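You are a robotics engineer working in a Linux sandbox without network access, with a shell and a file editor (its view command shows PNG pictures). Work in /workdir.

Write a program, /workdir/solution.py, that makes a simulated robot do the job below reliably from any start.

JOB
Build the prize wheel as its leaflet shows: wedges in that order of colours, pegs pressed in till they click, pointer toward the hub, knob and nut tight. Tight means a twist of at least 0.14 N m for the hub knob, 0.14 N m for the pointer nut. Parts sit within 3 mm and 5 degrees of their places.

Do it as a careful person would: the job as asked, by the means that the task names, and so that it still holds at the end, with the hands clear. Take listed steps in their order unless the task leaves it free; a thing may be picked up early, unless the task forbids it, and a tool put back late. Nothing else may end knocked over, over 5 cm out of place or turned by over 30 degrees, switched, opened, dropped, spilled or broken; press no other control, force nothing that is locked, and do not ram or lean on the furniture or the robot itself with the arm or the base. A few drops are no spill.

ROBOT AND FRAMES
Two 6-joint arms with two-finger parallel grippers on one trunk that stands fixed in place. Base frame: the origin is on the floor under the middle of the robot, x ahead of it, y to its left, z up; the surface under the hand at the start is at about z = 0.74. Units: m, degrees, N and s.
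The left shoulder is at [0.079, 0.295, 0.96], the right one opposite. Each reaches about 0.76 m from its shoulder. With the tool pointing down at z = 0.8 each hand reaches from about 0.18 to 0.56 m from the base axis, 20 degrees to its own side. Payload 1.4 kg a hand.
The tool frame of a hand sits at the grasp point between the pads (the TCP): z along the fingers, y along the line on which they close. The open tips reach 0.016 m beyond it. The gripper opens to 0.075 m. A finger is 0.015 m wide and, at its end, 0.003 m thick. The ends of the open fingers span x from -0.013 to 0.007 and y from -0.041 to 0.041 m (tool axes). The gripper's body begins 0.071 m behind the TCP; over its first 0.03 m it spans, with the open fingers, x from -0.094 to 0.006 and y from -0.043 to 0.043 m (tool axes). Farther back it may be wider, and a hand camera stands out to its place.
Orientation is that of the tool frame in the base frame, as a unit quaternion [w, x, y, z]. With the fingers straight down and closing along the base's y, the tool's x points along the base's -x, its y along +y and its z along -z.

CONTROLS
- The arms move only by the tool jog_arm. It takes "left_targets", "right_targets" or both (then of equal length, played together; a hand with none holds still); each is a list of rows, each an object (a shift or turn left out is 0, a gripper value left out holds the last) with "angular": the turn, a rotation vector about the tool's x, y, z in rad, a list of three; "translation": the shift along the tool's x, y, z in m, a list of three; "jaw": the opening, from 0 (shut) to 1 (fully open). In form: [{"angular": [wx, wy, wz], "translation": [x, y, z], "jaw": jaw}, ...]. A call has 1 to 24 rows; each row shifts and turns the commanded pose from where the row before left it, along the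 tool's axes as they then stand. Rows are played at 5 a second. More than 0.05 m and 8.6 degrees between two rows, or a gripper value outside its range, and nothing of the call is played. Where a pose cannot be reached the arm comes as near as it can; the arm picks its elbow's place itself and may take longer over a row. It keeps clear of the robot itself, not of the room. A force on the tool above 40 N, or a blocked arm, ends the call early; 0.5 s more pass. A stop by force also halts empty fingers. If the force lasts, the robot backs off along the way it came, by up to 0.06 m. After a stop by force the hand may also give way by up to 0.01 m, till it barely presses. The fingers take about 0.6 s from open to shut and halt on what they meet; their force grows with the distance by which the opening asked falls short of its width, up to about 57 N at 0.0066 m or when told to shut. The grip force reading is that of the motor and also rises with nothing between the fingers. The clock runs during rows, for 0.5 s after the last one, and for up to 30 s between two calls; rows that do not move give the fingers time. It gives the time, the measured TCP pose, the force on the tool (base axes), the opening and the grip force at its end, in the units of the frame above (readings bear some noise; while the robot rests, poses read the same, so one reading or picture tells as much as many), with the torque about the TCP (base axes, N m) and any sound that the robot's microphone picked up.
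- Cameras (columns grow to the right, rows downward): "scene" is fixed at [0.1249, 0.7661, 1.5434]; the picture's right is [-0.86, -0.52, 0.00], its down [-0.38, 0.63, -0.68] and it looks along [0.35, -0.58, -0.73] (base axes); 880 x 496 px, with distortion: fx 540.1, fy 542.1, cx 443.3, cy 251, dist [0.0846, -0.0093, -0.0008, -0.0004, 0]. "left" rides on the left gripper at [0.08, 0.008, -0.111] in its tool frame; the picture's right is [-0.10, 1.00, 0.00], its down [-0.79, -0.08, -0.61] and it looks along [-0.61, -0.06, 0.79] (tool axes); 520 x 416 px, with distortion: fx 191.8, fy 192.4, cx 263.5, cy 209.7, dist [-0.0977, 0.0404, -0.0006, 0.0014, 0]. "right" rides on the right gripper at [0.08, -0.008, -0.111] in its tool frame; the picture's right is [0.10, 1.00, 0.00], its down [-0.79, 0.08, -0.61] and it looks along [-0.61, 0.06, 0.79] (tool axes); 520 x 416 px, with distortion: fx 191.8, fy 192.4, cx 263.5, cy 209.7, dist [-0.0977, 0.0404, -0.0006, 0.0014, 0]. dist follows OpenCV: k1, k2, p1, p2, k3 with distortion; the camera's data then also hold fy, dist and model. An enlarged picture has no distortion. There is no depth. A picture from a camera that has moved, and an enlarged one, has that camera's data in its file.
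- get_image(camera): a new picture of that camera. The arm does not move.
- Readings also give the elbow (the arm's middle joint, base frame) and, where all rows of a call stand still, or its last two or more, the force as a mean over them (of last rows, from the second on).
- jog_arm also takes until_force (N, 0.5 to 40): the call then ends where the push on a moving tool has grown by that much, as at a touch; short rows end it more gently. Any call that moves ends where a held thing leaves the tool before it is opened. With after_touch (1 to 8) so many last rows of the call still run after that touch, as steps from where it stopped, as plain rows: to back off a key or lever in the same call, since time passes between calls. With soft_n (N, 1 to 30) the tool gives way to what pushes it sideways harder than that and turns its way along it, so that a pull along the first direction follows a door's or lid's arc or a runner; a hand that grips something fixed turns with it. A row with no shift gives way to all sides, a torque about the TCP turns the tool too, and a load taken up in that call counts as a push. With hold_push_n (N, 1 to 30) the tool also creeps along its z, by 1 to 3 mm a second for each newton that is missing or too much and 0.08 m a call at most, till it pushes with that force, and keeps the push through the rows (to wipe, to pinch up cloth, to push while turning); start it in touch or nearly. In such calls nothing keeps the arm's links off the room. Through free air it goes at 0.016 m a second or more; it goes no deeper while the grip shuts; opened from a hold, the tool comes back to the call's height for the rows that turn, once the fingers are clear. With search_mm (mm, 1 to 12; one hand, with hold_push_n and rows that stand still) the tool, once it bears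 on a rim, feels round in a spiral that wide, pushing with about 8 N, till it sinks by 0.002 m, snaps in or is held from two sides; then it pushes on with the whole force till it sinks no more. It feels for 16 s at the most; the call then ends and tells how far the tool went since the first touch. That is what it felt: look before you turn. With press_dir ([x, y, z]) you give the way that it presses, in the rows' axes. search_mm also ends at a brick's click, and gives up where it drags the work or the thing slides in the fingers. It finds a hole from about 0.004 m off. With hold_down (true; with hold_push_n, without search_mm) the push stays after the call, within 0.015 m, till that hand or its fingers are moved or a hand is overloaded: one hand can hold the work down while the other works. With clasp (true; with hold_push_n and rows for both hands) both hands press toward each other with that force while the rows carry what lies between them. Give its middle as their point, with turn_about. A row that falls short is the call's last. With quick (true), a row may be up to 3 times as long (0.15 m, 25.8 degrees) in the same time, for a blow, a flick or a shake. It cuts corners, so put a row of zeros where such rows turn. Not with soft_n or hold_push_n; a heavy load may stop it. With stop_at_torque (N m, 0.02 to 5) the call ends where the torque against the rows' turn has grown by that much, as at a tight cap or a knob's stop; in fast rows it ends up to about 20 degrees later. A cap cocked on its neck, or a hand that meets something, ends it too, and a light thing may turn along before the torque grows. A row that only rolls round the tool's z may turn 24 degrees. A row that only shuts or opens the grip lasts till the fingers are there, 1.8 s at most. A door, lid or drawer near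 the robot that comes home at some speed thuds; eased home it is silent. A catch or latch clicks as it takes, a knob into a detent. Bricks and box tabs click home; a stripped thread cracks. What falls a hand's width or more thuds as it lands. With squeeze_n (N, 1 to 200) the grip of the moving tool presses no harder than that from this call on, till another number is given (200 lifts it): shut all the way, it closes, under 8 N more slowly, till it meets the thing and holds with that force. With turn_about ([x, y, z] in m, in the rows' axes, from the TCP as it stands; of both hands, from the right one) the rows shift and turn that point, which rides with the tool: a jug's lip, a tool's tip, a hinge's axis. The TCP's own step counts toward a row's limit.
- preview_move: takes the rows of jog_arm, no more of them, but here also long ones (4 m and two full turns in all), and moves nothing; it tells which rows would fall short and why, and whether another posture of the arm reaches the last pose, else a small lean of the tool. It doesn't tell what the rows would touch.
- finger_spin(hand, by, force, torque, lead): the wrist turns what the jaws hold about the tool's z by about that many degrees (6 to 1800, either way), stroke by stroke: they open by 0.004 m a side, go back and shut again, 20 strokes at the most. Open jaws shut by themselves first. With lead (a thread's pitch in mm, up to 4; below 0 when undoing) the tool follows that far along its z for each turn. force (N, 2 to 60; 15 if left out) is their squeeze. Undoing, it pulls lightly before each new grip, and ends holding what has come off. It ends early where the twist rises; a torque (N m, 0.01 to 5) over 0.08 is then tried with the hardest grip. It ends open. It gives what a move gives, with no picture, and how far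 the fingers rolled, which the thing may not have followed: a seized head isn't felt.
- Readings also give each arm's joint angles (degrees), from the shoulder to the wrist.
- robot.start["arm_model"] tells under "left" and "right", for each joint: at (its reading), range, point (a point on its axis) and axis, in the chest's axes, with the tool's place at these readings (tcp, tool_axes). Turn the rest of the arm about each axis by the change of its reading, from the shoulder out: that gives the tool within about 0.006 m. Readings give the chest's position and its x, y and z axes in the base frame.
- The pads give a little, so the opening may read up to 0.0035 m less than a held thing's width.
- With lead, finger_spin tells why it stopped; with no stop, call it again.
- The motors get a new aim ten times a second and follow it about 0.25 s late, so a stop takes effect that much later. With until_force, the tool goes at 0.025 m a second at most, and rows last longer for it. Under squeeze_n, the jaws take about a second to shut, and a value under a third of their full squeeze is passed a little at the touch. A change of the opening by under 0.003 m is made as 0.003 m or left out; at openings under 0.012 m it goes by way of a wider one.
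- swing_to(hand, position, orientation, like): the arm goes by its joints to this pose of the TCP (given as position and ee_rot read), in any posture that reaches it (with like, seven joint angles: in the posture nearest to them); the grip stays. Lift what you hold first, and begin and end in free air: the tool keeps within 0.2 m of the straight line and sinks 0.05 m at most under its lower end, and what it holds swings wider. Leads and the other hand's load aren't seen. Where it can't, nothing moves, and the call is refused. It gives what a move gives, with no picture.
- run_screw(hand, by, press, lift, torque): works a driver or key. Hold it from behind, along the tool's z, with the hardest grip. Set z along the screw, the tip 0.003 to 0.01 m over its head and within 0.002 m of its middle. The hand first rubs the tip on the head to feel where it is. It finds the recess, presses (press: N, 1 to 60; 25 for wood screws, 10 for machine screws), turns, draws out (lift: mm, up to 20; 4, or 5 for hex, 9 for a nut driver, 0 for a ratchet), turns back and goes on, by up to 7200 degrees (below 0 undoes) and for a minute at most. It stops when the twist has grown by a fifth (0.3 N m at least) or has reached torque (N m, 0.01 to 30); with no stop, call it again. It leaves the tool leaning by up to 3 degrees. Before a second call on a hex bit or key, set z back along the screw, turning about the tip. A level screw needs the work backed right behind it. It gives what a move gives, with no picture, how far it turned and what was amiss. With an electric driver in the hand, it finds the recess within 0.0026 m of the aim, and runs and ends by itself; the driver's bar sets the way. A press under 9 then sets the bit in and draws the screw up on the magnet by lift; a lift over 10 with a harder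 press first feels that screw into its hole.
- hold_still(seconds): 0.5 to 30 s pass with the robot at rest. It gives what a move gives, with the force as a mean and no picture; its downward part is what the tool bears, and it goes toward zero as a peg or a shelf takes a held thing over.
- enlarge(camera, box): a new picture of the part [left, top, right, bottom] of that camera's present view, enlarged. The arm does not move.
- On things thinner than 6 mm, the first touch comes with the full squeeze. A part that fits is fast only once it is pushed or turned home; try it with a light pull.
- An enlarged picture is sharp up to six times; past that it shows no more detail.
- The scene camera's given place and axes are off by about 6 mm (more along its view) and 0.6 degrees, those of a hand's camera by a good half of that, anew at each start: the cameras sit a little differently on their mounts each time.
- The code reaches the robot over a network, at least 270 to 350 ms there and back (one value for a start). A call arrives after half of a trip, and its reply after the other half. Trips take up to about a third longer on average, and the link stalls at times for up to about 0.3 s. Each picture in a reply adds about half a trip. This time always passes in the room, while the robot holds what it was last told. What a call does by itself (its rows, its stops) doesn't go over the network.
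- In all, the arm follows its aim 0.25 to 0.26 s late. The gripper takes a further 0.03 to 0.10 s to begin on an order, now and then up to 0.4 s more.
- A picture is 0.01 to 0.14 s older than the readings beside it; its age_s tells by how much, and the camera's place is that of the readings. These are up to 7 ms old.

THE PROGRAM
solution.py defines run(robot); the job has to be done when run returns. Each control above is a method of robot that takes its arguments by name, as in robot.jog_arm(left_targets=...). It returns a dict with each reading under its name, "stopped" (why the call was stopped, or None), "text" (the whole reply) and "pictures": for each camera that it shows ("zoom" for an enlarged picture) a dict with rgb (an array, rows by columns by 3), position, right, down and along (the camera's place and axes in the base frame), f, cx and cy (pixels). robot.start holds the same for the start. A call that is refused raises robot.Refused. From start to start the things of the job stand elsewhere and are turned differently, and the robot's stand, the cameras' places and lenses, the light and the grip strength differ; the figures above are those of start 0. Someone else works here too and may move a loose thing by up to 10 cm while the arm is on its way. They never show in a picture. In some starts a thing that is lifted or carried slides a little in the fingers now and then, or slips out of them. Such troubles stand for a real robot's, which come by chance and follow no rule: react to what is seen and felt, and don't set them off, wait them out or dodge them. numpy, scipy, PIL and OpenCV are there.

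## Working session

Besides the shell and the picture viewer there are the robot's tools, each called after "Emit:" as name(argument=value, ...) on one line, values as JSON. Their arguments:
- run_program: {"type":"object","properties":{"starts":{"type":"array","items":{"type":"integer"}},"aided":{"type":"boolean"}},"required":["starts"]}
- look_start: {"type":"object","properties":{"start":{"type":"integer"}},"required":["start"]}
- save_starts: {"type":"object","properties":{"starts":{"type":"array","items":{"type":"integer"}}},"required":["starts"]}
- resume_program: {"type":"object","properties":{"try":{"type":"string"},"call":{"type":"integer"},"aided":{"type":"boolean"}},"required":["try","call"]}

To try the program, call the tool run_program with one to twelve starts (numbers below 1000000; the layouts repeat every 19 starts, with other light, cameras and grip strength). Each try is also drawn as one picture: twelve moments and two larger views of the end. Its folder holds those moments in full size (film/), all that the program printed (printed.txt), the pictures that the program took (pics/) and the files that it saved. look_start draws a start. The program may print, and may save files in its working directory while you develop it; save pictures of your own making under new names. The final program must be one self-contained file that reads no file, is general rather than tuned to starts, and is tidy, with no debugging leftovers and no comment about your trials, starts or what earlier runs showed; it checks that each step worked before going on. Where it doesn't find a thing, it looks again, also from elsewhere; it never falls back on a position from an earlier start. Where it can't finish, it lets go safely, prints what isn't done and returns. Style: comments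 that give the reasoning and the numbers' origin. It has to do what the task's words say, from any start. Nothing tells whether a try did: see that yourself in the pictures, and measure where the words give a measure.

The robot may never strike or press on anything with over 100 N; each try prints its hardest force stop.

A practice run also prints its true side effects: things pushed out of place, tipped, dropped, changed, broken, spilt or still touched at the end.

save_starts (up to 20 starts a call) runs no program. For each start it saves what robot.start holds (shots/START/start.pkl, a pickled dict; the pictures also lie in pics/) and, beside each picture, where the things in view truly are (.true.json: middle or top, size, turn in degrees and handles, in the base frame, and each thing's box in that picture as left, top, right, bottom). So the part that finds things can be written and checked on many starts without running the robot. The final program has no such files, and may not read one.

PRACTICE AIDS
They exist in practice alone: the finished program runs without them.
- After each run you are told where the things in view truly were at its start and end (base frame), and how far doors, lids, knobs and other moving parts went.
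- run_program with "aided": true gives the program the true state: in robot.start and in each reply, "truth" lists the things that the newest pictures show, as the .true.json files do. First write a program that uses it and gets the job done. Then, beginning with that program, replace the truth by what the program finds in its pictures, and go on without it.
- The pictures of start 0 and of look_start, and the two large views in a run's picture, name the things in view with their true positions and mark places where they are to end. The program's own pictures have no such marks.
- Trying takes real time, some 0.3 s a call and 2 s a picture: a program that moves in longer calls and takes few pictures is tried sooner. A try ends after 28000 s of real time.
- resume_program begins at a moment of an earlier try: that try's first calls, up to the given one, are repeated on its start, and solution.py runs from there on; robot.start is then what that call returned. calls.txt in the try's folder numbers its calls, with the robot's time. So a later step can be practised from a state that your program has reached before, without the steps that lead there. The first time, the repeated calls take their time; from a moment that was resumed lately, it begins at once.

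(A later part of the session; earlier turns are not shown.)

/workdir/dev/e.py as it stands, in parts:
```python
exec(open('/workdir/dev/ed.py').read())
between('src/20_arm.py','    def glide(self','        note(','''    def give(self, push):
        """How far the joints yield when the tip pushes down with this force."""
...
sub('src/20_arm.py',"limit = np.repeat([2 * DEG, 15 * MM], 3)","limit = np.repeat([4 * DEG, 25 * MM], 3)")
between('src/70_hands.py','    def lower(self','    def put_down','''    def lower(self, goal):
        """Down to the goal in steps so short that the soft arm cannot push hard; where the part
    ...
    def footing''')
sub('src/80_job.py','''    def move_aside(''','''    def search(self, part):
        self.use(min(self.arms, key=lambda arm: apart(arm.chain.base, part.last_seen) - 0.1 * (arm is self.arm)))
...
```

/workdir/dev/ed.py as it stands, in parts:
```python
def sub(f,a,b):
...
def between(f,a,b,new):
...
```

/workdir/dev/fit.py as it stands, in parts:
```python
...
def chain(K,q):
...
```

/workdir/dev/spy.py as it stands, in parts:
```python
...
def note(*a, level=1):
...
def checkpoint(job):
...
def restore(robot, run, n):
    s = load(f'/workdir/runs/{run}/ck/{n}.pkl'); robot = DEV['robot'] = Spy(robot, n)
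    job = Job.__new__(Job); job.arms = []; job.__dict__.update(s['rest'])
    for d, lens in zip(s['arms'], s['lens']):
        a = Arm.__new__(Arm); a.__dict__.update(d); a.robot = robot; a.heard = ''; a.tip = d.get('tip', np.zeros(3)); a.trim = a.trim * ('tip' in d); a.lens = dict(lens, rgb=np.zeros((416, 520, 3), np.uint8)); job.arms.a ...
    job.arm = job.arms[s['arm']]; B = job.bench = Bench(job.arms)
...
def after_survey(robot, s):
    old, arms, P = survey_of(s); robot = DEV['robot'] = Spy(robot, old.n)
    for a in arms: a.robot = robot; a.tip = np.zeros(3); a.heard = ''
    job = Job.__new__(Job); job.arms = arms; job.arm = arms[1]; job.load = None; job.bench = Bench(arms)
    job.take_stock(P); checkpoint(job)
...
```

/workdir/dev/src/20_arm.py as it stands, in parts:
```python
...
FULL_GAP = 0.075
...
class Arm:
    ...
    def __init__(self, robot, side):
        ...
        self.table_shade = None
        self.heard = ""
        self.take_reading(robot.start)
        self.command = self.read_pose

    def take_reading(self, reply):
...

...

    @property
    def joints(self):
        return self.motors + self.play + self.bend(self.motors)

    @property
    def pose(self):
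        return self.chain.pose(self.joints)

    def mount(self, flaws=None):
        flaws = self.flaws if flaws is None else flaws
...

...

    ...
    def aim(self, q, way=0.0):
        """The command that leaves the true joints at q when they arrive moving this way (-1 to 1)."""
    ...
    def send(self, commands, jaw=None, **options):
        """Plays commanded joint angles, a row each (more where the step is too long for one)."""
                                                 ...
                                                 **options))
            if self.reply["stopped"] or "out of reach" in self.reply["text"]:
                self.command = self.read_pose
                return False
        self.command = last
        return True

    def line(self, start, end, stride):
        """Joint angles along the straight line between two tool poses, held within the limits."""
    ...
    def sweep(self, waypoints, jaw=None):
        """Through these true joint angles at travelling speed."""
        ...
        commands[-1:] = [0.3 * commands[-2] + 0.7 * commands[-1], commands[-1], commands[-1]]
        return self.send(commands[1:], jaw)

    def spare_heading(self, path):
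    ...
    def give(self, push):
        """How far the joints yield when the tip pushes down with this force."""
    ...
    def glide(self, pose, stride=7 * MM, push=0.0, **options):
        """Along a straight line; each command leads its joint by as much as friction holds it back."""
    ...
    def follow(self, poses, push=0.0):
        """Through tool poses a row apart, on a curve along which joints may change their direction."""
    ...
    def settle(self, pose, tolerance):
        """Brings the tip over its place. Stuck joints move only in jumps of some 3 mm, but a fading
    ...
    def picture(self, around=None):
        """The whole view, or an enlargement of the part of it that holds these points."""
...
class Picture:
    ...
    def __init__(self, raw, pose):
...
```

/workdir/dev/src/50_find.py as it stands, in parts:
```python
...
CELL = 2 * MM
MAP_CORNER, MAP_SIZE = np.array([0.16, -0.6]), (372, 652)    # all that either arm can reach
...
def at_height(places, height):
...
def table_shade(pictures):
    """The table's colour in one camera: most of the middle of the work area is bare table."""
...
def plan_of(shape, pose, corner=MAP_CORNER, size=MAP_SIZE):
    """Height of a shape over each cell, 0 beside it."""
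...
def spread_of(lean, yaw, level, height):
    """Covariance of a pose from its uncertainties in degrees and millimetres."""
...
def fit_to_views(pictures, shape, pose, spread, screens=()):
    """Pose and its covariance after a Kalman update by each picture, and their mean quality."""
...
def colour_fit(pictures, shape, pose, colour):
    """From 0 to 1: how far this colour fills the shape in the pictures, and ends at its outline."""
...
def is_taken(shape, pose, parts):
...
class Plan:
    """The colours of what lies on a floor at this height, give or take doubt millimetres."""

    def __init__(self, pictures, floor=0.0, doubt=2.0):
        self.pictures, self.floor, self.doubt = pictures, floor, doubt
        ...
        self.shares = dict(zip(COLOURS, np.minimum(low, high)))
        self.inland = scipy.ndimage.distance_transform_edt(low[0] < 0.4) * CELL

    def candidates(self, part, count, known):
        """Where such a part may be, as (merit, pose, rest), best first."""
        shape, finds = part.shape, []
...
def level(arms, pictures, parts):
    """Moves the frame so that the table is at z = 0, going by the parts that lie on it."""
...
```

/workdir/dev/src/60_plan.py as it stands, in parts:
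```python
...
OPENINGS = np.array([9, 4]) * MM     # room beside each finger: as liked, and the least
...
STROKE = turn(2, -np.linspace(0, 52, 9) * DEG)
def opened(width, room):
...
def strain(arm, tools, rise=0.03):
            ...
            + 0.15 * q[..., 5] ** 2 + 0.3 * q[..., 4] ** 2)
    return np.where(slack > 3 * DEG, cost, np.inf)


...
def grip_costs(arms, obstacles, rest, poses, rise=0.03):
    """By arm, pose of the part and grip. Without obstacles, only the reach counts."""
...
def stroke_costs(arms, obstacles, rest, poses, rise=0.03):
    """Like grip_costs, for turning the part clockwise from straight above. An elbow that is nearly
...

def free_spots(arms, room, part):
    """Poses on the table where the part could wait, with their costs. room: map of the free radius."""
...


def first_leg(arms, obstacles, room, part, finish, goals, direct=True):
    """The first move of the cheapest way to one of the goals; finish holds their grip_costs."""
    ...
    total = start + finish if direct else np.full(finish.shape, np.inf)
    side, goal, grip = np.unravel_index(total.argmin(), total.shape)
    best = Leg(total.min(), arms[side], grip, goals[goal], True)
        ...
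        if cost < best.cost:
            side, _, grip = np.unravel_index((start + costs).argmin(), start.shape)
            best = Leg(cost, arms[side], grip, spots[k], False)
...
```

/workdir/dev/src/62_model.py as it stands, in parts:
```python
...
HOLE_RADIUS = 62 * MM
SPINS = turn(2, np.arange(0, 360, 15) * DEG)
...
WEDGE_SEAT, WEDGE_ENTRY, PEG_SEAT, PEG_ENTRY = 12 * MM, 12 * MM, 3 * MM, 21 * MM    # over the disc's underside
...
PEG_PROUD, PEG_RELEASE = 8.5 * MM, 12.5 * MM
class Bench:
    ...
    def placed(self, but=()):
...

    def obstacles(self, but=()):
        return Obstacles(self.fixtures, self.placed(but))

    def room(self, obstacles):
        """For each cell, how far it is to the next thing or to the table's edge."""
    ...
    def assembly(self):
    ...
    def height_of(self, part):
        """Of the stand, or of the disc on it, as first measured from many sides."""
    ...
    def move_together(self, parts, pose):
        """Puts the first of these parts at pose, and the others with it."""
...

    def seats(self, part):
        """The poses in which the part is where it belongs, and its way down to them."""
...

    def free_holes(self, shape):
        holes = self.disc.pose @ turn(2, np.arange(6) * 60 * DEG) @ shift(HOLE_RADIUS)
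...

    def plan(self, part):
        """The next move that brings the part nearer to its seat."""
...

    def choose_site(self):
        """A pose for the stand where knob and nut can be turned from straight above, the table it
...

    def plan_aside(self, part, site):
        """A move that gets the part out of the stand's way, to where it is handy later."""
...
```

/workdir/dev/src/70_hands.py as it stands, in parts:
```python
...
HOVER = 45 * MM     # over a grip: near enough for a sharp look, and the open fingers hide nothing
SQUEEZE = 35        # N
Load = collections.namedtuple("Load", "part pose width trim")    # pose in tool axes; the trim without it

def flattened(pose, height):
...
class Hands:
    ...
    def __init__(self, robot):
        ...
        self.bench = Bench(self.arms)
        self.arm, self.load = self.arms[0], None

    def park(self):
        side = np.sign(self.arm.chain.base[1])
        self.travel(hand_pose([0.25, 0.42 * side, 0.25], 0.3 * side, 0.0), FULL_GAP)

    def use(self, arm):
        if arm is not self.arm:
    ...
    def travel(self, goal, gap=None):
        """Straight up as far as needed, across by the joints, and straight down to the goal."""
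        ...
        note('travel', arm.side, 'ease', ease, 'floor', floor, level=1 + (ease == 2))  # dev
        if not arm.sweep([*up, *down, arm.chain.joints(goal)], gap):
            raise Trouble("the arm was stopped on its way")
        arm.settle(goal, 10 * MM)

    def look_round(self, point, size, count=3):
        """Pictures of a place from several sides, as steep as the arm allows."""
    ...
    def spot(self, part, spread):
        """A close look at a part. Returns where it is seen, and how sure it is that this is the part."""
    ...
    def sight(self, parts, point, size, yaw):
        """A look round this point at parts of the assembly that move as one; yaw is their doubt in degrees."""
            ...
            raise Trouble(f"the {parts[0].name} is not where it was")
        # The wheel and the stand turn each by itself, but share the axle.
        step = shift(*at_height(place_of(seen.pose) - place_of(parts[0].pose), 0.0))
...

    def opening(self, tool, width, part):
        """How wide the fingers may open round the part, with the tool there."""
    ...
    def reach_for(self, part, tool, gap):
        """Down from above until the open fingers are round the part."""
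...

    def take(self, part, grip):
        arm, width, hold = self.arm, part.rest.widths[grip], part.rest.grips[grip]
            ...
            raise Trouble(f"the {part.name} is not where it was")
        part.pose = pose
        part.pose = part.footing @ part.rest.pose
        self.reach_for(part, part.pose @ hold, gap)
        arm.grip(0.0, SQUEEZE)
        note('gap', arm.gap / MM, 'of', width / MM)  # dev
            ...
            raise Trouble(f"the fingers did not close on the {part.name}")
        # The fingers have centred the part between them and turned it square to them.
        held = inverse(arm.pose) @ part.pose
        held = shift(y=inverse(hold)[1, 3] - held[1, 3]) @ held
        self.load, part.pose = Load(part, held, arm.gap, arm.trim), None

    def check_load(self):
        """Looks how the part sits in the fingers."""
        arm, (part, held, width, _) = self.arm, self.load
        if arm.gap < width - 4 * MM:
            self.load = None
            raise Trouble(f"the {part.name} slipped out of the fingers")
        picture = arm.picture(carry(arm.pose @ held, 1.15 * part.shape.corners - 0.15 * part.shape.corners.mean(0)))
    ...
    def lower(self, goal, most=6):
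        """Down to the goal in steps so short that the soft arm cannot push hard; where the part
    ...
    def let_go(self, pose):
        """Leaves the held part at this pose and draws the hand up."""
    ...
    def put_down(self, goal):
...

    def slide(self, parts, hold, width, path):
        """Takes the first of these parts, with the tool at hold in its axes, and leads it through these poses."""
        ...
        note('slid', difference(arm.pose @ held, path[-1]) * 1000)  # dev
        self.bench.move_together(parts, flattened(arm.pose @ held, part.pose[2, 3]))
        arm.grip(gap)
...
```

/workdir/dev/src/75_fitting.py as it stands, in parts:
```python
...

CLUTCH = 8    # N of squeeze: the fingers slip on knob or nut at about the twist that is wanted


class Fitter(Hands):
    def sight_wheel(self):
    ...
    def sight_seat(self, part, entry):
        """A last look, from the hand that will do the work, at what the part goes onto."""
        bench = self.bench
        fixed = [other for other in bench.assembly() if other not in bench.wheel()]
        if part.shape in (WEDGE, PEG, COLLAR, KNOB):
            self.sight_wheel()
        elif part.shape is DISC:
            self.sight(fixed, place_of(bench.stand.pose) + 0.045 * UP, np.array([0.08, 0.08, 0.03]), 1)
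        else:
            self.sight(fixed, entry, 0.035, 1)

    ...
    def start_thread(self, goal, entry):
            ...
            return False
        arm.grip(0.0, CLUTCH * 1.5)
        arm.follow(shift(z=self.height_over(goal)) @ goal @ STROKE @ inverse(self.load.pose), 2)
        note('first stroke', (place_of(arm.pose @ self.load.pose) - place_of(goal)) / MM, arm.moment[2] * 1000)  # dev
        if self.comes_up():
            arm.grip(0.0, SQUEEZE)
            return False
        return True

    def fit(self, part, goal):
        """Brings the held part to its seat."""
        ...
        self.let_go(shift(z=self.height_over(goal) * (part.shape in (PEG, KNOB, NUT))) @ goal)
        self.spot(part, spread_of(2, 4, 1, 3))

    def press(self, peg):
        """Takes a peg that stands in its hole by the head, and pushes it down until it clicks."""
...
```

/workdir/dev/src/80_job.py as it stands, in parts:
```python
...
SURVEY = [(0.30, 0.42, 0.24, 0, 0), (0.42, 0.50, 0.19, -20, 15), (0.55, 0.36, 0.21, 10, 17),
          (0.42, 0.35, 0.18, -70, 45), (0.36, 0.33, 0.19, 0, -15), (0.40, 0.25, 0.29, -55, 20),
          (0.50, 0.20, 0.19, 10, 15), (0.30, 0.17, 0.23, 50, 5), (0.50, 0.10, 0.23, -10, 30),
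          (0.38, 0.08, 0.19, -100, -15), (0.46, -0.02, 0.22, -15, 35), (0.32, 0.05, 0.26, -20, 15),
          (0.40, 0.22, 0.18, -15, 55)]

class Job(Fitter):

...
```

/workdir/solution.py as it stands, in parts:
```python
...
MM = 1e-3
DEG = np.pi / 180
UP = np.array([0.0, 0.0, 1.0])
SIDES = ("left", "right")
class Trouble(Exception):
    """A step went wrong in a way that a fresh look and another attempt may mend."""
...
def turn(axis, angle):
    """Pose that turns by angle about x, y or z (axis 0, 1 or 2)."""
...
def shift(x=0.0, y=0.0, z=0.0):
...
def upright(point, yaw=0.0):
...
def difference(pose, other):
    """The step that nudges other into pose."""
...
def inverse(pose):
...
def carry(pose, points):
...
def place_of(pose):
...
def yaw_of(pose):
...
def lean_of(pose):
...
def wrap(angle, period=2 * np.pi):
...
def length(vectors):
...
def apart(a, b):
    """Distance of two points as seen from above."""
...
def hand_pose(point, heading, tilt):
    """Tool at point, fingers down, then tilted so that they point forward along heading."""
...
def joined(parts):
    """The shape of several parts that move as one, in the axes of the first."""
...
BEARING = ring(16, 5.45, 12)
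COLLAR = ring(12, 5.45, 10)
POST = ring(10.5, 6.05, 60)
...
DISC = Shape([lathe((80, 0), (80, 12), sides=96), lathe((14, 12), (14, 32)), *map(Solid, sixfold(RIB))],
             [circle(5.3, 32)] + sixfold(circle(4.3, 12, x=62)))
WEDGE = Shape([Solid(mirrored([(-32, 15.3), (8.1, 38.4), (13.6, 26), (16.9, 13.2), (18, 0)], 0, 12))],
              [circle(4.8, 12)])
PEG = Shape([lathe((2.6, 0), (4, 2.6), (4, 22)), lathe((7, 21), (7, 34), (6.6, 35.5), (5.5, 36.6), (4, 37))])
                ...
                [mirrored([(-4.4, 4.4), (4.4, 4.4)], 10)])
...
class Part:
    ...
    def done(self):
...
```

```bash
cd /workdir; python - <<'EOF'
exec(open('/workdir/dev/ed.py').read())
# --- arm
sub('src/20_arm.py','''        self.heard = ""
        self.take_reading(robot.start)''','''        self.heard = ""
        self.shunned = []            # joint angles at which something went wrong
        self.take_reading(robot.start)''')
sub('src/20_arm.py','''            if self.reply["stopped"] or "out of reach" in self.reply["text"]:
                self.command = self.read_pose
                return False
        self.command = last
        return True
''','''            if self.reply["stopped"] or "out of reach" in self.reply["text"]:
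                note('TEXT', [line for line in self.reply["text"].splitlines() if not line.startswith(("left_", "right_", "chest"))])  # dev
                self.command = self.read_pose
                raise Trouble(f"the {self.side} arm was stopped: {self.reply['stopped'] or 'out of reach'}")
        self.command = last
''')
sub('src/20_arm.py','''        return self.send(commands[1:], jaw)
''','''        self.send(commands[1:], jaw)
''')
sub('src/60_plan.py','''    return np.where(slack > 3 * DEG, cost, np.inf)
''','''    for bad in arm.shunned:
        cost += 1.5 * np.exp(-(length(q - bad) / (25 * DEG)) ** 2)
    return np.where(slack > 3 * DEG, cost, np.inf)
''')
sub('src/60_plan.py','''def free_spots(''','''def cheapest(costs):
    return np.unravel_index(costs.argmin(), costs.shape)


def free_spots(''')
sub('src/60_plan.py','np.unravel_index(total.argmin(), total.shape)','cheapest(total)')
sub('src/60_plan.py','np.unravel_index((start + costs).argmin(), start.shape)','cheapest(start + costs)')
# --- model
between('src/62_model.py','    def plan(self, part):','    def choose_site(self):','''    def seat_costs(self, part, obstacles):
        """The grip_costs of getting the part into each of its seats."""
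        goals, entry = self.seats(part)
        if part.shape in (KNOB, NUT):
            return stroke_costs(self.arms, obstacles, part.rest, goals, entry + 0.02)
        if part.shape is PEG:
            pressing = grip_costs(self.arms, obstacles, PEG_HEAD, goals[::len(SPINS)]).min((0, 2))
            return (grip_costs(self.arms, obstacles, part.rest, shift(z=PEG_RELEASE - 3 * MM) @ goals, 0.03)
                    + 0.5 * np.repeat(pressing, len(SPINS))[:, None])
        return grip_costs(self.arms, obstacles, part.rest, goals, entry + 0.02)

    def plan(self, part):
        """The next move that brings the part nearer to its seat."""
        obstacles = self.obstacles([part])
        return first_leg(self.arms, obstacles, self.room(obstacles), part, self.seat_costs(part, obstacles),
                         self.seats(part)[0])

    def handier_turn(self, part):
        """The turn of the wheel that makes an awkward seat on it easy to get at; else 0."""
        home, angles, costs = self.disc.pose, np.array(sorted(range(-150, 181, 30), key=abs)) * DEG, []
        for angle in angles:
            price = bool(angle) * (1.2 + abs(angle) / np.pi)
            if price < min(costs, default=np.inf) - 1:
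                self.move_together(self.wheel(), home @ turn(2, angle))
                costs.append(self.seat_costs(part, self.obstacles([part])).min() + price)
        self.move_together(self.wheel(), home)
        note('turn costs', np.array(costs))  # dev
        return angles[np.argmin(costs)]

''')
# --- hands
sub('src/70_hands.py','''Load = collections.namedtuple("Load", "part pose width trim")    # pose in tool axes; the trim without it''',
'''# A held part: its pose in tool axes, the gap, the arm's trim without it, and where it came from.
Load = collections.namedtuple("Load", "part pose width trim origin")''')
sub('src/70_hands.py','''        if not arm.sweep([*up, *down, arm.chain.joints(goal)], gap):
            raise Trouble("the arm was stopped on its way")
''','''        arm.sweep([*up, *down, arm.chain.joints(goal)], gap)
''')
between('src/70_hands.py','''        # The wheel and the stand turn each''','''    def opening(''','''        bench.move_on_axle(parts, seen.pose)

''')
sub('src/62_model.py','''    def seats(self, part):''','''    def fixed(self):
        return [part for part in self.assembly() if part not in self.wheel()]

    def move_on_axle(self, parts, pose):
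        """The wheel and the stand turn each by itself, but share the axle."""
        self.move_together(parts, pose)
        for group in (self.wheel(), self.fixed()):
            if group and group[0] is not parts[0]:
                self.move_together(group, shift(*(place_of(pose) - place_of(group[0].pose))[:2]) @ group[0].pose)

    def seats(self, part):''')
sub('src/70_hands.py','''        part.pose = pose
        part.pose = part.footing @ part.rest.pose
''','''        part.pose = pose
        if (inverse(part.footing @ part.rest.pose) @ pose)[2, 2] > np.cos(3 * DEG):
            part.pose = part.footing @ part.rest.pose
''')
sub('src/70_hands.py','Load(part, held, arm.gap, arm.trim), None','Load(part, held, arm.gap, arm.trim, part.pose), None')
sub('src/70_hands.py','''        arm, (part, held, width, _) = self.arm, self.load
        if arm.gap < width - 4 * MM:
            self.load = None
''','''        arm, (part, held, width, *_) = self.arm, self.load
        if arm.gap < width - 4 * MM:
''')
between('src/70_hands.py','''    def slide(self''','''        held = inverse(arm.pose) @ part.pose
        for pose in path''','''    def withdraw(self):
        """After a mishap the hand rises clear, and what it still holds goes back where it came from."""
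        arm, load = self.arm, self.load
        arm.send([arm.aim(arm.joints)] * 3)    # time for the fingers to shut, if they are empty
        if load and arm.gap < load.width - 4 * MM:
            load.part.lose(place_of(arm.pose))
            self.load, arm.trim = None, load.trim
        if not self.load:
            arm.tip = np.zeros(3)
            arm.grip(arm.gap + 8 * MM)
        arm.glide(shift(z=HOVER) @ arm.pose)
        if self.load:
            self.travel(shift(z=30 * MM) @ load.origin @ inverse(load.pose))
            self.lower(load.origin, 3)
            self.let_go(load.origin)

    def slide(self, parts, handle, hold, width, path):
        """Leads the first of these parts through these poses, with the tool at hold in its axes."""
        arm, part = self.arm, parts[0]
        gap = opened(width, OPENINGS[1] if part.fitted else OPENINGS[0])
        self.reach_for(handle, part.pose @ hold, gap)
        arm.grip(0.0, SQUEEZE)
        if abs(arm.gap - width) > 4.5 * MM:
            raise Trouble(f"the fingers did not close on the {handle.name}")
''')
sub('src/70_hands.py','''        self.bench.move_together(parts, flattened(''','''        self.bench.move_on_axle(parts, flattened(''')
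# --- fitting
sub('src/75_fitting.py','''        fixed = [other for other in bench.assembly() if other not in bench.wheel()]
''','')
sub('src/75_fitting.py','self.sight(fixed, place_of','self.sight(bench.fixed(), place_of')
sub('src/75_fitting.py','self.sight(fixed, entry','self.sight(bench.fixed(), entry')
sub('src/75_fitting.py','''        self.spot(part, spread_of(2, 4, 1, 3))
''','''        self.confirm(part)

    def confirm(self, part):
        """One look at a part that was just left on the stand; a doubt calls for a look from all sides."""
        pose, merit = self.spot(part, spread_of(2 + 4 * (part.shape is PEG and not part.fast), 4, 1, 3))
        if merit > 0.25 and not part.done:    # it is still to go down, from wherever it stopped
            part.pose = pose
        elif merit < 0.25 or length(place_of(pose) - place_of(part.pose)) > 2.5 * MM:
            self.unsure = True
''')
between('src/75_fitting.py','''    def press(self''',None,'''    def hover_over(self, part, rest, costs):
        """Brings the best hand for it over a part on the stand. Returns the grip, its width and the gap."""
        side, grip = cheapest(costs)
        note('HOVER', part.name, SIDES[side], costs.min())  # dev
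        if np.isinf(costs.min()):
            raise Trouble(f"no hand can get at the {part.name}")
        self.use(self.arms[side])
        hold, width, pose = rest.grips[grip], rest.widths[grip], flattened(part.pose, part.pose[2, 3])
        gap = self.opening(pose @ hold, width, part)
        self.travel(shift(z=HOVER) @ pose @ hold, gap)
        return hold, width, gap

    def press(self, peg):
        """Takes a peg that stands in its hole by the head, and pushes it down until it clicks."""
        bench, disc = self.bench, self.bench.disc
        seat = inverse(disc.pose) @ bench.seat_under(peg)
        costs = grip_costs(self.arms, bench.obstacles([peg]), PEG_HEAD, (disc.pose @ seat)[None])[:, 0]
        hold, width, gap = self.hover_over(peg, PEG_HEAD, costs)
        arm = self.arm
        self.sight_wheel()
        pose, merit = self.spot(peg, spread_of(4, 1, 1, 2))
        if merit < 0.25:
            raise Trouble(f"the {peg.name} is not in its hole")
        # A peg that leans has its head off the hole.
        home, head = disc.pose @ seat @ hold, shift(z=0.03)
        self.reach_for(peg, shift(*(place_of(pose @ head) - place_of(disc.pose @ seat @ head))) @ home, gap)
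        self.close_on(peg, width, 200)
        arm.heard, arm.tip = "", place_of(inverse(hold) @ head)
        for push in (6, 14, 21, 26, 30, 33):
            arm.glide(home, 3 * MM, push)
            note('push', push, difference(arm.pose, home)[3:] / MM, arm.force[2])  # dev
            if "snap" in arm.heard:
                break
        arm.glide(home, 3 * MM)
        peg.pose, peg.fast, arm.tip = disc.pose @ seat, True, np.zeros(3)
        arm.grip(gap)
        arm.glide(shift(z=HOVER) @ arm.pose)
        self.sight_wheel()
        self.confirm(peg)
        if "snap" not in arm.heard:
            raise Trouble(f"the {peg.name} did not click")

    def tighten(self, part, tools):
        """Twists a seated knob or nut with the hardest grip; whether it reached the end of its thread."""
        arm, axis = self.arm, upright(place_of(part.pose))
        arm.grip(0.0)
        start, twists = arm.pose, []
        # The wrist gives 0.17 N m a degree. The push keeps the stand from turning along.
        for angle in np.arange(0, 45) * DEG:
            q = arm.chain.joints(axis @ turn(2, -angle) @ inverse(axis) @ start)
            arm.send([arm.aim(q + arm.give(10), np.eye(6)[5])])
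            twists.append(arm.moment[2])
            if twists[-1] > TIGHT or len(twists) > 6 and np.mean(twists[-5:]) < SEATED - 0.03:
                break
        note('tighten', np.array(twists) * 100)  # dev
        arm.send([arm.aim(arm.joints)])
        return twists[-1] > TIGHT

    def screw(self, part):
        """Runs a knob or nut that has caught its thread down to its seat, and tightens it."""
        bench = self.bench
        part.pose = shift(z=3 * MM) @ bench.seats(part)[0][0]    # halfway down the thread
        costs = stroke_costs(self.arms, bench.obstacles([part]), part.rest, part.pose[None])[:, 0]
        hold, width, gap = self.hover_over(part, part.rest, costs)
        arm = self.arm
        self.sight_seat(part, place_of(part.pose))
        tools = shift(z=3 * MM) @ bench.seats(part)[0][0] @ STROKE @ hold
        self.reach_for(part, tools[0], gap)
        # 7 mm of thread take 40 to 50 strokes.
        for stroke in range(1, 71):
            self.close_on(part, width, CLUTCH / width)
            arm.follow(tools)
            twist = arm.moment[2]
            note('stroke', stroke, (place_of(arm.pose) - place_of(tools[-1])) / MM, 'gap', arm.gap / MM, 'Mz %.0f' % (twist * 1000), level=1 + (twist < .14))  # dev
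            self.return_stroke(tools, gap)
            if twist > SEATED or stroke > 45 and stroke % 5 == 0:
                part.fast = self.tighten(part, tools)
                self.return_stroke(tools, gap)
                if part.fast:
                    break
        arm.glide(shift(z=HOVER) @ arm.pose)
        if not part.fast:
            raise Trouble(f"the {part.name} does not tighten")
        self.sight_seat(part, place_of(part.pose))
        part.pose = bench.seats(part)[0][0]
        self.confirm(part)

    def return_stroke(self, tools, gap):
        """With open fingers, from wherever on the stroke the hand is, back to its beginning."""
        arm = self.arm
        arm.grip(gap)
        arm.follow(tools[max(np.argmin([length(difference(tool, arm.pose)[:3]) for tool in tools]), 1)::-1])
        if length(place_of(arm.pose) - place_of(tools[0])) > 3.5 * MM:
            arm.settle(tools[0], 1.5 * MM)

    def turn_wheel(self, angle):
        """Turns the wheel by its hub or, once the collar is on that, by a peg."""
        bench, disc = self.bench, self.bench.disc
        wheel, options = bench.wheel(), []
        by_hub = not bench.parts["collar"].fitted
        rest = disc.rest if by_hub else PEG_HEAD
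        # A long turn is made in shares; the more of them, the dearer.
        for shares in range(1, int(abs(angle) / (45 * DEG)) + 2):
            path = turn(2, np.linspace(0, angle / shares, int(abs(angle) / shares / (15 * DEG)) + 2))
            for handle in [disc] if by_hub else [part for part in wheel if part.shape is PEG]:
                on_disc = inverse(disc.pose) @ handle.pose
                costs = np.maximum(grip_costs(self.arms, bench.obstacles(wheel), rest, disc.pose @ path @ on_disc).max(1),
                                   grip_costs(self.arms, bench.obstacles([handle]), rest, handle.pose[None])[:, 0])
                options.append((costs.min() + shares, costs, shares, path, handle))
        _, costs, shares, path, handle = min(options, key=lambda option: option[0])
        note('TURN', angle / DEG, shares)  # dev
        hold, width, _ = self.hover_over(handle, rest, costs)
        self.sight_wheel()
        self.slide(wheel, handle, inverse(disc.pose) @ handle.pose @ hold, width, (disc.pose @ path)[1:])
        self.sight_wheel()
        if shares > 1:
            self.turn_wheel(angle * (1 - 1 / shares))
''')
sub('src/75_fitting.py','''CLUTCH = 8    # N of squeeze: the fingers slip on knob or nut at about the twist that is wanted
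''','''# Twists as the wrist reads them, which is up to 0.1 N m too much for its own friction.
CLUTCH = 0.23    # squeeze times width while running down: the fingers slip before the stand turns
SEATED = 0.17    # a free thread reads 0.14 at the most
TIGHT = 0.36     # well over the 0.14 that is asked for
''')
sub('src/75_fitting.py','''        arm.grip(0.0, CLUTCH * 1.5)
''','''        arm.grip(0.0, 1.5 * CLUTCH / self.load.width)
''')
sub('src/62_model.py','''    def free_holes(self, shape):''','''    def seat_under(self, part):
        """Of a wedge or peg that is on the wheel."""
        slot = np.rint(np.arctan2(*place_of(inverse(self.disc.pose) @ part.pose)[1::-1]) / (60 * DEG))
        seat = self.disc.pose @ turn(2, slot * 60 * DEG) @ shift(HOLE_RADIUS)
        if part.shape is WEDGE:
            return seat @ shift(z=WEDGE_SEAT)
        return seat @ shift(z=PEG_SEAT) @ turn(2, yaw_of(inverse(seat) @ part.pose))

    def free_holes(self, shape):''')
between('src/70_hands.py','''        arm.grip(0.0, SQUEEZE)
        note('gap', arm.gap / MM, 'of' ''' [:-1],'''        # The fingers have centred''','''        self.close_on(part, width)
''')
sub('src/70_hands.py','''        arm.grip(0.0, SQUEEZE)
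        if abs(arm.gap - width) > 4.5 * MM:
            raise Trouble(f"the fingers did not close on the {handle.name}")
''','''        self.close_on(handle, width)
''')
sub('src/70_hands.py','''    def take(self, part, grip):''','''    def close_on(self, part, width, squeeze=SQUEEZE):
        self.arm.grip(0.0, squeeze)
        note('gap', self.arm.gap / MM, 'of', width / MM, level=1 + (squeeze < 20))  # dev
        # The pads give by up to 3.5 mm.
        if not -4.5 * MM < self.arm.gap - width < 2 * MM:
            raise Trouble(f"the fingers did not close on the {part.name}")

    def take(self, part, grip):''')
sub('src/70_hands.py','''        self.arm, self.load = self.arms[0], None
''','''        self.arm, self.load = self.arms[0], None
        self.unsure = False    # whether the assembly has to be looked over before the work goes on
''')
sub('spy.py',"a.heard = ''; a.tip = d.get","a.heard = ''; a.shunned = d.get('shunned', []); a.tip = d.get")
sub('spy.py',"a.tip = np.zeros(3); a.heard = ''","a.tip = np.zeros(3); a.heard = ''; a.shunned = []")
sub('spy.py',"job = Job.__new__(Job); job.arms = []; job","job = Job.__new__(Job); job.arms = []; job.unsure = False; job")
sub('spy.py',"job.load = None; job.bench","job.load = None; job.unsure = False; job.bench")
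EOF
cat > dev/src/78_review.py <<'EOF'
# ---------------------------------------------------------------------------------------------
# Looking the assembly over
# ---------------------------------------------------------------------------------------------

# A part under one that sits right sits right too, and is mostly hidden.
COVERS = {BEARING: DISC, DISC: WEDGE, COLLAR: KNOB, POST: POINTER, POINTER: NUT}


def relocate(bench, views, parts, turns, doubt):
    """Finds the stand or the wheel again, trying it at these turns (degrees) from where it was."""
    shape, finds = joined(parts), []
    screens = [(part.shape, part.pose) for part in bench.assembly() if part not in parts]
    start = flattened(parts[0].pose, bench.height_of(parts[0]))
    for angle in turns:
        pose, _, quality = fit_to_views(views, shape, start @ turn(2, angle * DEG), spread_of(0.2, 12, doubt, 0.5), screens)
        finds.append((quality, pose))
        if quality > 0.55:
            break
    quality, pose = max(finds, key=lambda find: find[0])
    note('relocate', parts[0].name, quality, difference(pose, parts[0].pose)[:3] / DEG, difference(pose, parts[0].pose)[3:] / MM)  # dev
    if quality < 0.35:
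        raise Trouble(f"the {parts[0].name} is not where it was")
    bench.move_on_axle(parts, pose)


def match_colours(bench, views):
    """The wheel's edges look alike at six turns; the colours tell which one it stands at."""
    wheel, poses = bench.wheel(), bench.disc.pose @ turn(2, np.arange(6) * 60 * DEG)
    wedges = [(part, inverse(bench.disc.pose) @ part.pose) for part in wheel if part.shape is WEDGE]
    fits = [sum(colour_fit(views, WEDGE, pose @ seat, part.colour) for part, seat in wedges) for pose in poses]
    bench.move_together(wheel, poses[np.argmax(fits)])


def inspect(bench, views, part):
    """Takes back what the pictures do not bear out of a part that is thought to be in its place."""
    screens = [(other.shape, other.pose) for other in bench.assembly() if other is not part]
    spread = spread_of(3, 4, 2, 3) if part.shape is WEDGE or not part.done else spread_of(1, 4, 1, 4)
    pose, _, quality = fit_to_views(views, part.shape, part.pose, spread, screens)
    colour = colour_fit(views, part.shape, pose, part.colour)
    off = length(carry(pose, part.shape.corners) - carry(part.pose, part.shape.corners)).max()
    off = off if part.period else length(place_of(pose) - place_of(part.pose))
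    note('inspect', part.name, quality, colour, 'off', off / MM, difference(pose, part.pose)[:3] / DEG, difference(pose, part.pose)[3:] / MM)  # dev
    pinned = part.shape is WEDGE and any(other.shape is PEG and bench.seat_under(other)[:2, 3] @ [1, 1] and
                                         apart(place_of(other.pose), place_of(part.pose)) < 0.02 for other in bench.wheel())
    if quality * colour < 0.15:
        if not part.fast and not pinned:
            part.lose()
    elif part.shape in (PEG, KNOB, NUT):
        if not part.fast or pose[2, 3] - part.pose[2, 3] > 2.5 * MM:
            part.pose, part.fast = pose, False
    elif off > 2.5 * MM and not pinned:
        part.pose, part.fitted = pose, False


def review(bench, views):
    if bench.disc.fitted:
        relocate(bench, views, bench.wheel(), [0, 30], 6)
        match_colours(bench, views)
    relocate(bench, views, bench.fixed(), [0, 40, -40, 80, -80], 0.7 if bench.disc.fitted else 6)
    shapes = {part.shape for part in bench.assembly()}
    for part in bench.assembly()[1:]:
        if COVERS.get(part.shape) not in shapes:
            inspect(bench, views, part)
EOF
python - <<'EOF'
exec(open('/workdir/dev/ed.py').read())
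sub('src/78_review.py',''' and bench.seat_under(other)[:2, 3] @ [1, 1] and
                                         apart(place_of(other.pose), place_of(part.pose)) < 0.02 for other in bench.wheel())''',''' and apart(place_of(other.pose), place_of(part.pose)) < 0.02
                                         for other in bench.wheel())''')
between('src/80_job.py','class Job(Fitter):',None,'''# The leaflet's steps, in their order.
STEPS = [["stand"], ["bearing"], ["disc"], [colour + " wedge" for colour in WEDGE_COLOURS],
         [f"peg {k + 1}" for k in range(6)], ["collar"], ["knob"], ["post"], ["pointer"], ["nut"]]
# What a part may lie on besides the table: a flat part, the rack, the stand's plate, the disc, a wedge.
FLOORS = np.array([12, 15, 20, 44.8, 56.8]) * MM


class Job(Fitter):

    def survey(self):
        """Pictures of the whole table from both hands."""
        pictures = []
        for arm in self.arms:
            self.arm, side = arm, np.sign(arm.chain.base[1])
            for x, y, z, heading, tilt in SURVEY:
                arm.sweep([arm.chain.joints(hand_pose([x, y * side, z], heading * side * DEG, tilt * DEG))], FULL_GAP)
                pictures.append(arm.picture())
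            arm.sweep([arm.chain.joints(arm.berth)])
        return pictures

    def find(self, plans, parts):
        """Gives these parts the likeliest poses that no other part has."""
        bench, kinds = self.bench, collections.defaultdict(list)
        for part in sorted(parts, key=lambda part: -part.shape.size):
            kinds[part.shape, part.colour].append(part)
        for alike in kinds.values():
            finds = [find for plan in plans for find in plan.candidates(alike[0], len(alike), bench.placed())]
            for merit, pose, rest in sorted(finds, key=lambda find: -find[0]):
                if alike and merit > 0.3 and not is_taken(alike[0].shape, pose, bench.placed()):
                    part = alike.pop(0)
                    part.pose, part.rest = pose, rest
                    note('found', part.name, merit, place_of(pose) / MM, part.rests.index(rest), level=1 + (len(parts) > 3))  # dev

    def find_lost(self, pictures):
        """On the table first, then on top of other things."""
        for floors in ([0.0], FLOORS):
            if lost := self.bench.lost():
                self.find([Plan(pictures, floor, 2, self.bench.assembly()) for floor in floors], lost)

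    def take_stock(self, pictures):
        bench, parts = self.bench, list(self.bench.parts.values())
        for arm in self.arms:
            arm.table_shade = table_shade([picture for picture in pictures if picture.arm is arm])
        self.find([Plan(pictures, 0.0, 7)], [part for part in parts if part.shape.size > 0.09])
        level(self.arms, pictures, parts)
        for part in parts:
            part.pose = None
        self.find([Plan(pictures)], parts)
        level(self.arms, pictures, parts)
        self.find_lost(pictures)
        bench.inside, bench.fixtures = table_and_fixtures(pictures, bench.placed())

    def search(self, part):
        """Looks for a lost part round the place where it last was, then all over the table."""
        pictures = []
        if part.last_seen is not None:
            self.use(min(self.arms, key=lambda arm: apart(arm.chain.base, part.last_seen) - 0.1 * (arm is self.arm)))
            pictures = self.look_round(at_height(part.last_seen, 0.0), 0.13)
            self.find_lost(pictures)
        if part.pose is None:
            self.park()
            self.find_lost(pictures + self.survey())
        if part.pose is None:
            raise Trouble(f"the {part.name} is nowhere to be seen")

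    def carry_out(self, part, legs):
        """Makes the cheapest of the planned moves."""
        k = np.argmin([leg.cost for leg in legs])
        part, leg = part[k], legs[k]
        note('PLAN', part.name, leg.arm.side, 'cost', leg.cost, 'final', leg.final, 'tilt', (np.pi - lean_of(part.pose @ part.rest.grips[leg.grip])) / DEG)  # dev
        if np.isinf(leg.cost):
            raise Trouble(f"no hand can move the {part.name} as it has to")
        self.use(leg.arm)
        self.take(part, leg.grip)
        if leg.final:
            self.fit(part, leg.goal)
        else:
            self.put_down(leg.goal)

    def bring_stand(self):
        """Clears the way for the stand, one part a time, and then draws it to where the hands work best."""
        bench, stand = self.bench, self.bench.stand
        site, bench.reserved, in_way = bench.choose_site()
        note('SITE', place_of(site) / MM, [part.name for part in in_way])  # dev
        if in_way:
            return self.carry_out(in_way, [bench.plan_aside(part, site) for part in in_way])
        if apart(place_of(site), place_of(stand.pose)) > 15 * MM:
            costs = grip_costs(self.arms, bench.obstacles([stand]), stand.rest, np.array([stand.pose, site])).sum(1)
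            hold, width, _ = self.hover_over(stand, stand.rest, costs)
            self.sight([stand], place_of(stand.pose), 0.08, 1)
            self.slide([stand], stand, hold, width, [site])
            self.sight([stand], place_of(stand.pose), 0.08, 4)
        stand.fitted, bench.reserved = True, np.zeros(MAP_SIZE, bool)

    def work_on(self, parts):
        """One move toward getting these parts of a step done."""
        bench, shape = self.bench, parts[0].shape
        begun = [part for part in parts if part.fitted]
        if shape is STAND:
            self.bring_stand()
        elif begun:
            (self.press if shape is PEG else self.screw)(begun[0])
        else:
            legs = [bench.plan(part) for part in parts]
            easiest = parts[np.argmin([leg.cost for leg in legs])]
            if shape in (WEDGE, PEG) and (angle := bench.handier_turn(easiest)):
                self.turn_wheel(angle)
            else:
                self.carry_out(parts, legs)
        if shape in (WEDGE, PEG, NUT) and all(part.done for part in parts):
            self.unsure = True

    def advance(self):
        """Does the next thing that the state of the work calls for; False when there is none."""
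        bench = self.bench
        steps = [[bench.parts[name] for name in step if not bench.parts[name].done] for step in STEPS]
        parts = next(filter(None, steps), [])
        # The leaflet shows the red wedge under the pointer. That is set while the hub is free, and at the end.
        red = bench.parts["red wedge"]
        askew = wrap(yaw_of(bench.stand.pose) - yaw_of(red.pose)) if not parts or parts[0].shape is COLLAR else 0.0
        if self.unsure:
            self.use(min(self.arms, key=lambda arm: apart(arm.chain.base, place_of(bench.stand.pose)) - 0.1 * (arm is self.arm)))
            review(bench, self.look_round(place_of(bench.stand.pose) + 0.04 * UP, 0.11))
            self.unsure = False
        elif bench.lost():
            self.search(bench.lost()[0])
        elif abs(askew) > 3 * DEG:
            self.turn_wheel(askew)
        elif parts:
            self.work_on(parts)
        else:
            return False
        return True

    def build(self):
        """Works on through mishaps; about 50 moves make the whole job."""
        mishaps, shaken = 0, False
        for _ in range(130):
            try:
                if shaken:
                    self.withdraw()
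                shaken = False
                checkpoint(self)  # dev
                if not self.advance():
                    return
            except Trouble as trouble:
                print(f"Mishap: {trouble}.")
                note('TROUBLE', trouble)  # dev
                mishaps, shaken = mishaps + 1, True
                self.arm.shunned.append(self.arm.joints)
                self.unsure |= self.bench.stand.fitted and apart(place_of(self.arm.pose), place_of(self.bench.stand.pose)) < 0.13
                if mishaps > MISHAPS:
                    return
''')
sub('src/80_job.py','class Job(Fitter):','MISHAPS = 6\n\n\nclass Job(Fitter):')
sub('src/62_model.py','''    def obstacles(self, but=()):''','''    def lost(self):
        return [part for part in self.parts.values() if part.pose is None]

    def obstacles(self, but=()):''')
between('src/70_hands.py','''        side = np.sign(self.arm.chain.base[1])
        self.travel(hand_pose([0.25''','''    def use(''','''        self.travel(self.arm.berth, FULL_GAP)

''')
sub('src/20_arm.py','''    def mount(self, flaws=None):''','''    @property
    def berth(self):
        """Where the hand waits, out of the other one's way."""
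        side = np.sign(self.chain.base[1])
        return hand_pose([0.25, 0.42 * side, 0.25], 0.3 * side, 0.0)

    def mount(self, flaws=None):''')
sub('src/50_find.py','''    def __init__(self, pictures, floor=0.0, doubt=2.0):''','''    def __init__(self, pictures, floor=0.0, doubt=2.0, shelves=()):''')
sub('src/50_find.py','''        self.inland = scipy.ndimage.distance_transform_edt(low[0] < 0.4) * CELL
''','''        self.inland = scipy.ndimage.distance_transform_edt(low[0] < 0.4) * CELL
        for part in shelves:    # on these a part may lie far from any bare table
            self.inland[plan_of(part.shape, part.pose) > 0] = 0
''')
EOF
cat > dev/x8.py <<'EOF'
def main(robot):
    job = restore(robot, '037_start1', 608); P = job.bench.parts; B = job.bench
    B.stand.fitted = True; P['knob'].fast = True
    STEPS.pop(4)
    job.build()
EOF
python dev/build.py dev/spy.py dev/x8.py; python -m pyflakes solution.py | grep -v "note\|undefined name 'show'" | head
```

```text
python3.13: No module named pyflakes
```

Emit:
resume_program(try="037_start1", call=608, aided=true)

```text
start 1: the program ran to its end; ended at 1939 s after 287 calls; force stops 0; side effects: pw nut is still touched; picture: runs/040_start1/film.png
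truly, at the start (base frame, m): wheel stand middle [0.54, -0.081, 0.79], turned -90.0 degrees; thrust bearing middle [0.303, 0.042, 0.746], turned 5.0 degrees; wheel disc middle [0.596, 0.203, 0.756], turned 154.0 degrees; prize wedge middle [0.563, -0.271, 0.746], turned 106.0 degrees; prize wedge middle [0.349, -0.373, 0.746], turned 12.0 degrees; prize wedge middle [0.439, -0.36, 0.746], turned 18.0 degrees; prize wedge middle [0.34, -0.266, 0.746], turned -167.0 degrees; prize wedge middle [0.536, -0.399, 0.746], turned -113.0 degrees; prize wedge middle [0.429, -0.255, 0.746], turned -175.0 degrees; hub collar middle [0.355, -0.189, 0.745], turned 147.0 degrees; pointer post middle [0.388, -0.066, 0.77], turned 37.0 degrees; pointer middle [0.429, 0.139, 0.745], turned -164.0 degrees; wheel peg middle [0.327, -0.04, 0.747], turned 144.0 degrees; wheel peg middle [0.557, 0.063, 0.747], turned 164.0 degrees; wheel peg middle [0.414, 0.249, 0.747], turned 85.0 degrees; wheel peg middle [0.4, -0.167, 0.747], turned 159.0 degrees
truly, at the end (base frame, m): wheel stand middle [0.494, -0.12, 0.79], turned -86.0 degrees; wheel disc middle [0.492, -0.094, 0.789], turned 123.0 degrees; prize wedge middle [0.462, -0.048, 0.791], turned 123.0 degrees; prize wedge middle [0.437, -0.097, 0.791], turned -177.0 degrees; prize wedge middle [0.467, -0.143, 0.791], turned -117.0 degrees; prize wedge middle [0.521, -0.141, 0.791], turned -57.0 degrees; prize wedge middle [0.546, -0.092, 0.791], turned 3.0 degrees; prize wedge middle [0.517, -0.045, 0.791], turned 63.0 degrees; hub collar middle [0.492, -0.094, 0.81], turned -79.0 degrees; pointer post middle [0.499, -0.196, 0.791], turned 58.0 degrees; pointer middle [0.498, -0.176, 0.825], turned -87.0 degrees; wheel peg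 middle [0.327, -0.04, 0.747], turned 144.0 degrees; wheel peg middle [0.557, 0.063, 0.747], turned 164.0 degrees; wheel peg middle [0.414, 0.249, 0.747], turned 85.0 degrees; wheel peg middle [0.509, -0.328, 0.747], turned 7.0 degrees; wheel peg middle [0.37, 0.315, 0.747], turned 160.0 degrees
Mishap: the right arm was stopped: out of reach.
Mishap: the fingers did not close on the nut.
Mishap: the fingers did not close on the nut.
Mishap: the fingers did not close on the nut.
Mishap: the fingers did not close on the nut.
Mishap: the fingers did not close on the nut.
Mishap: the fingers did not close on the nut.
```

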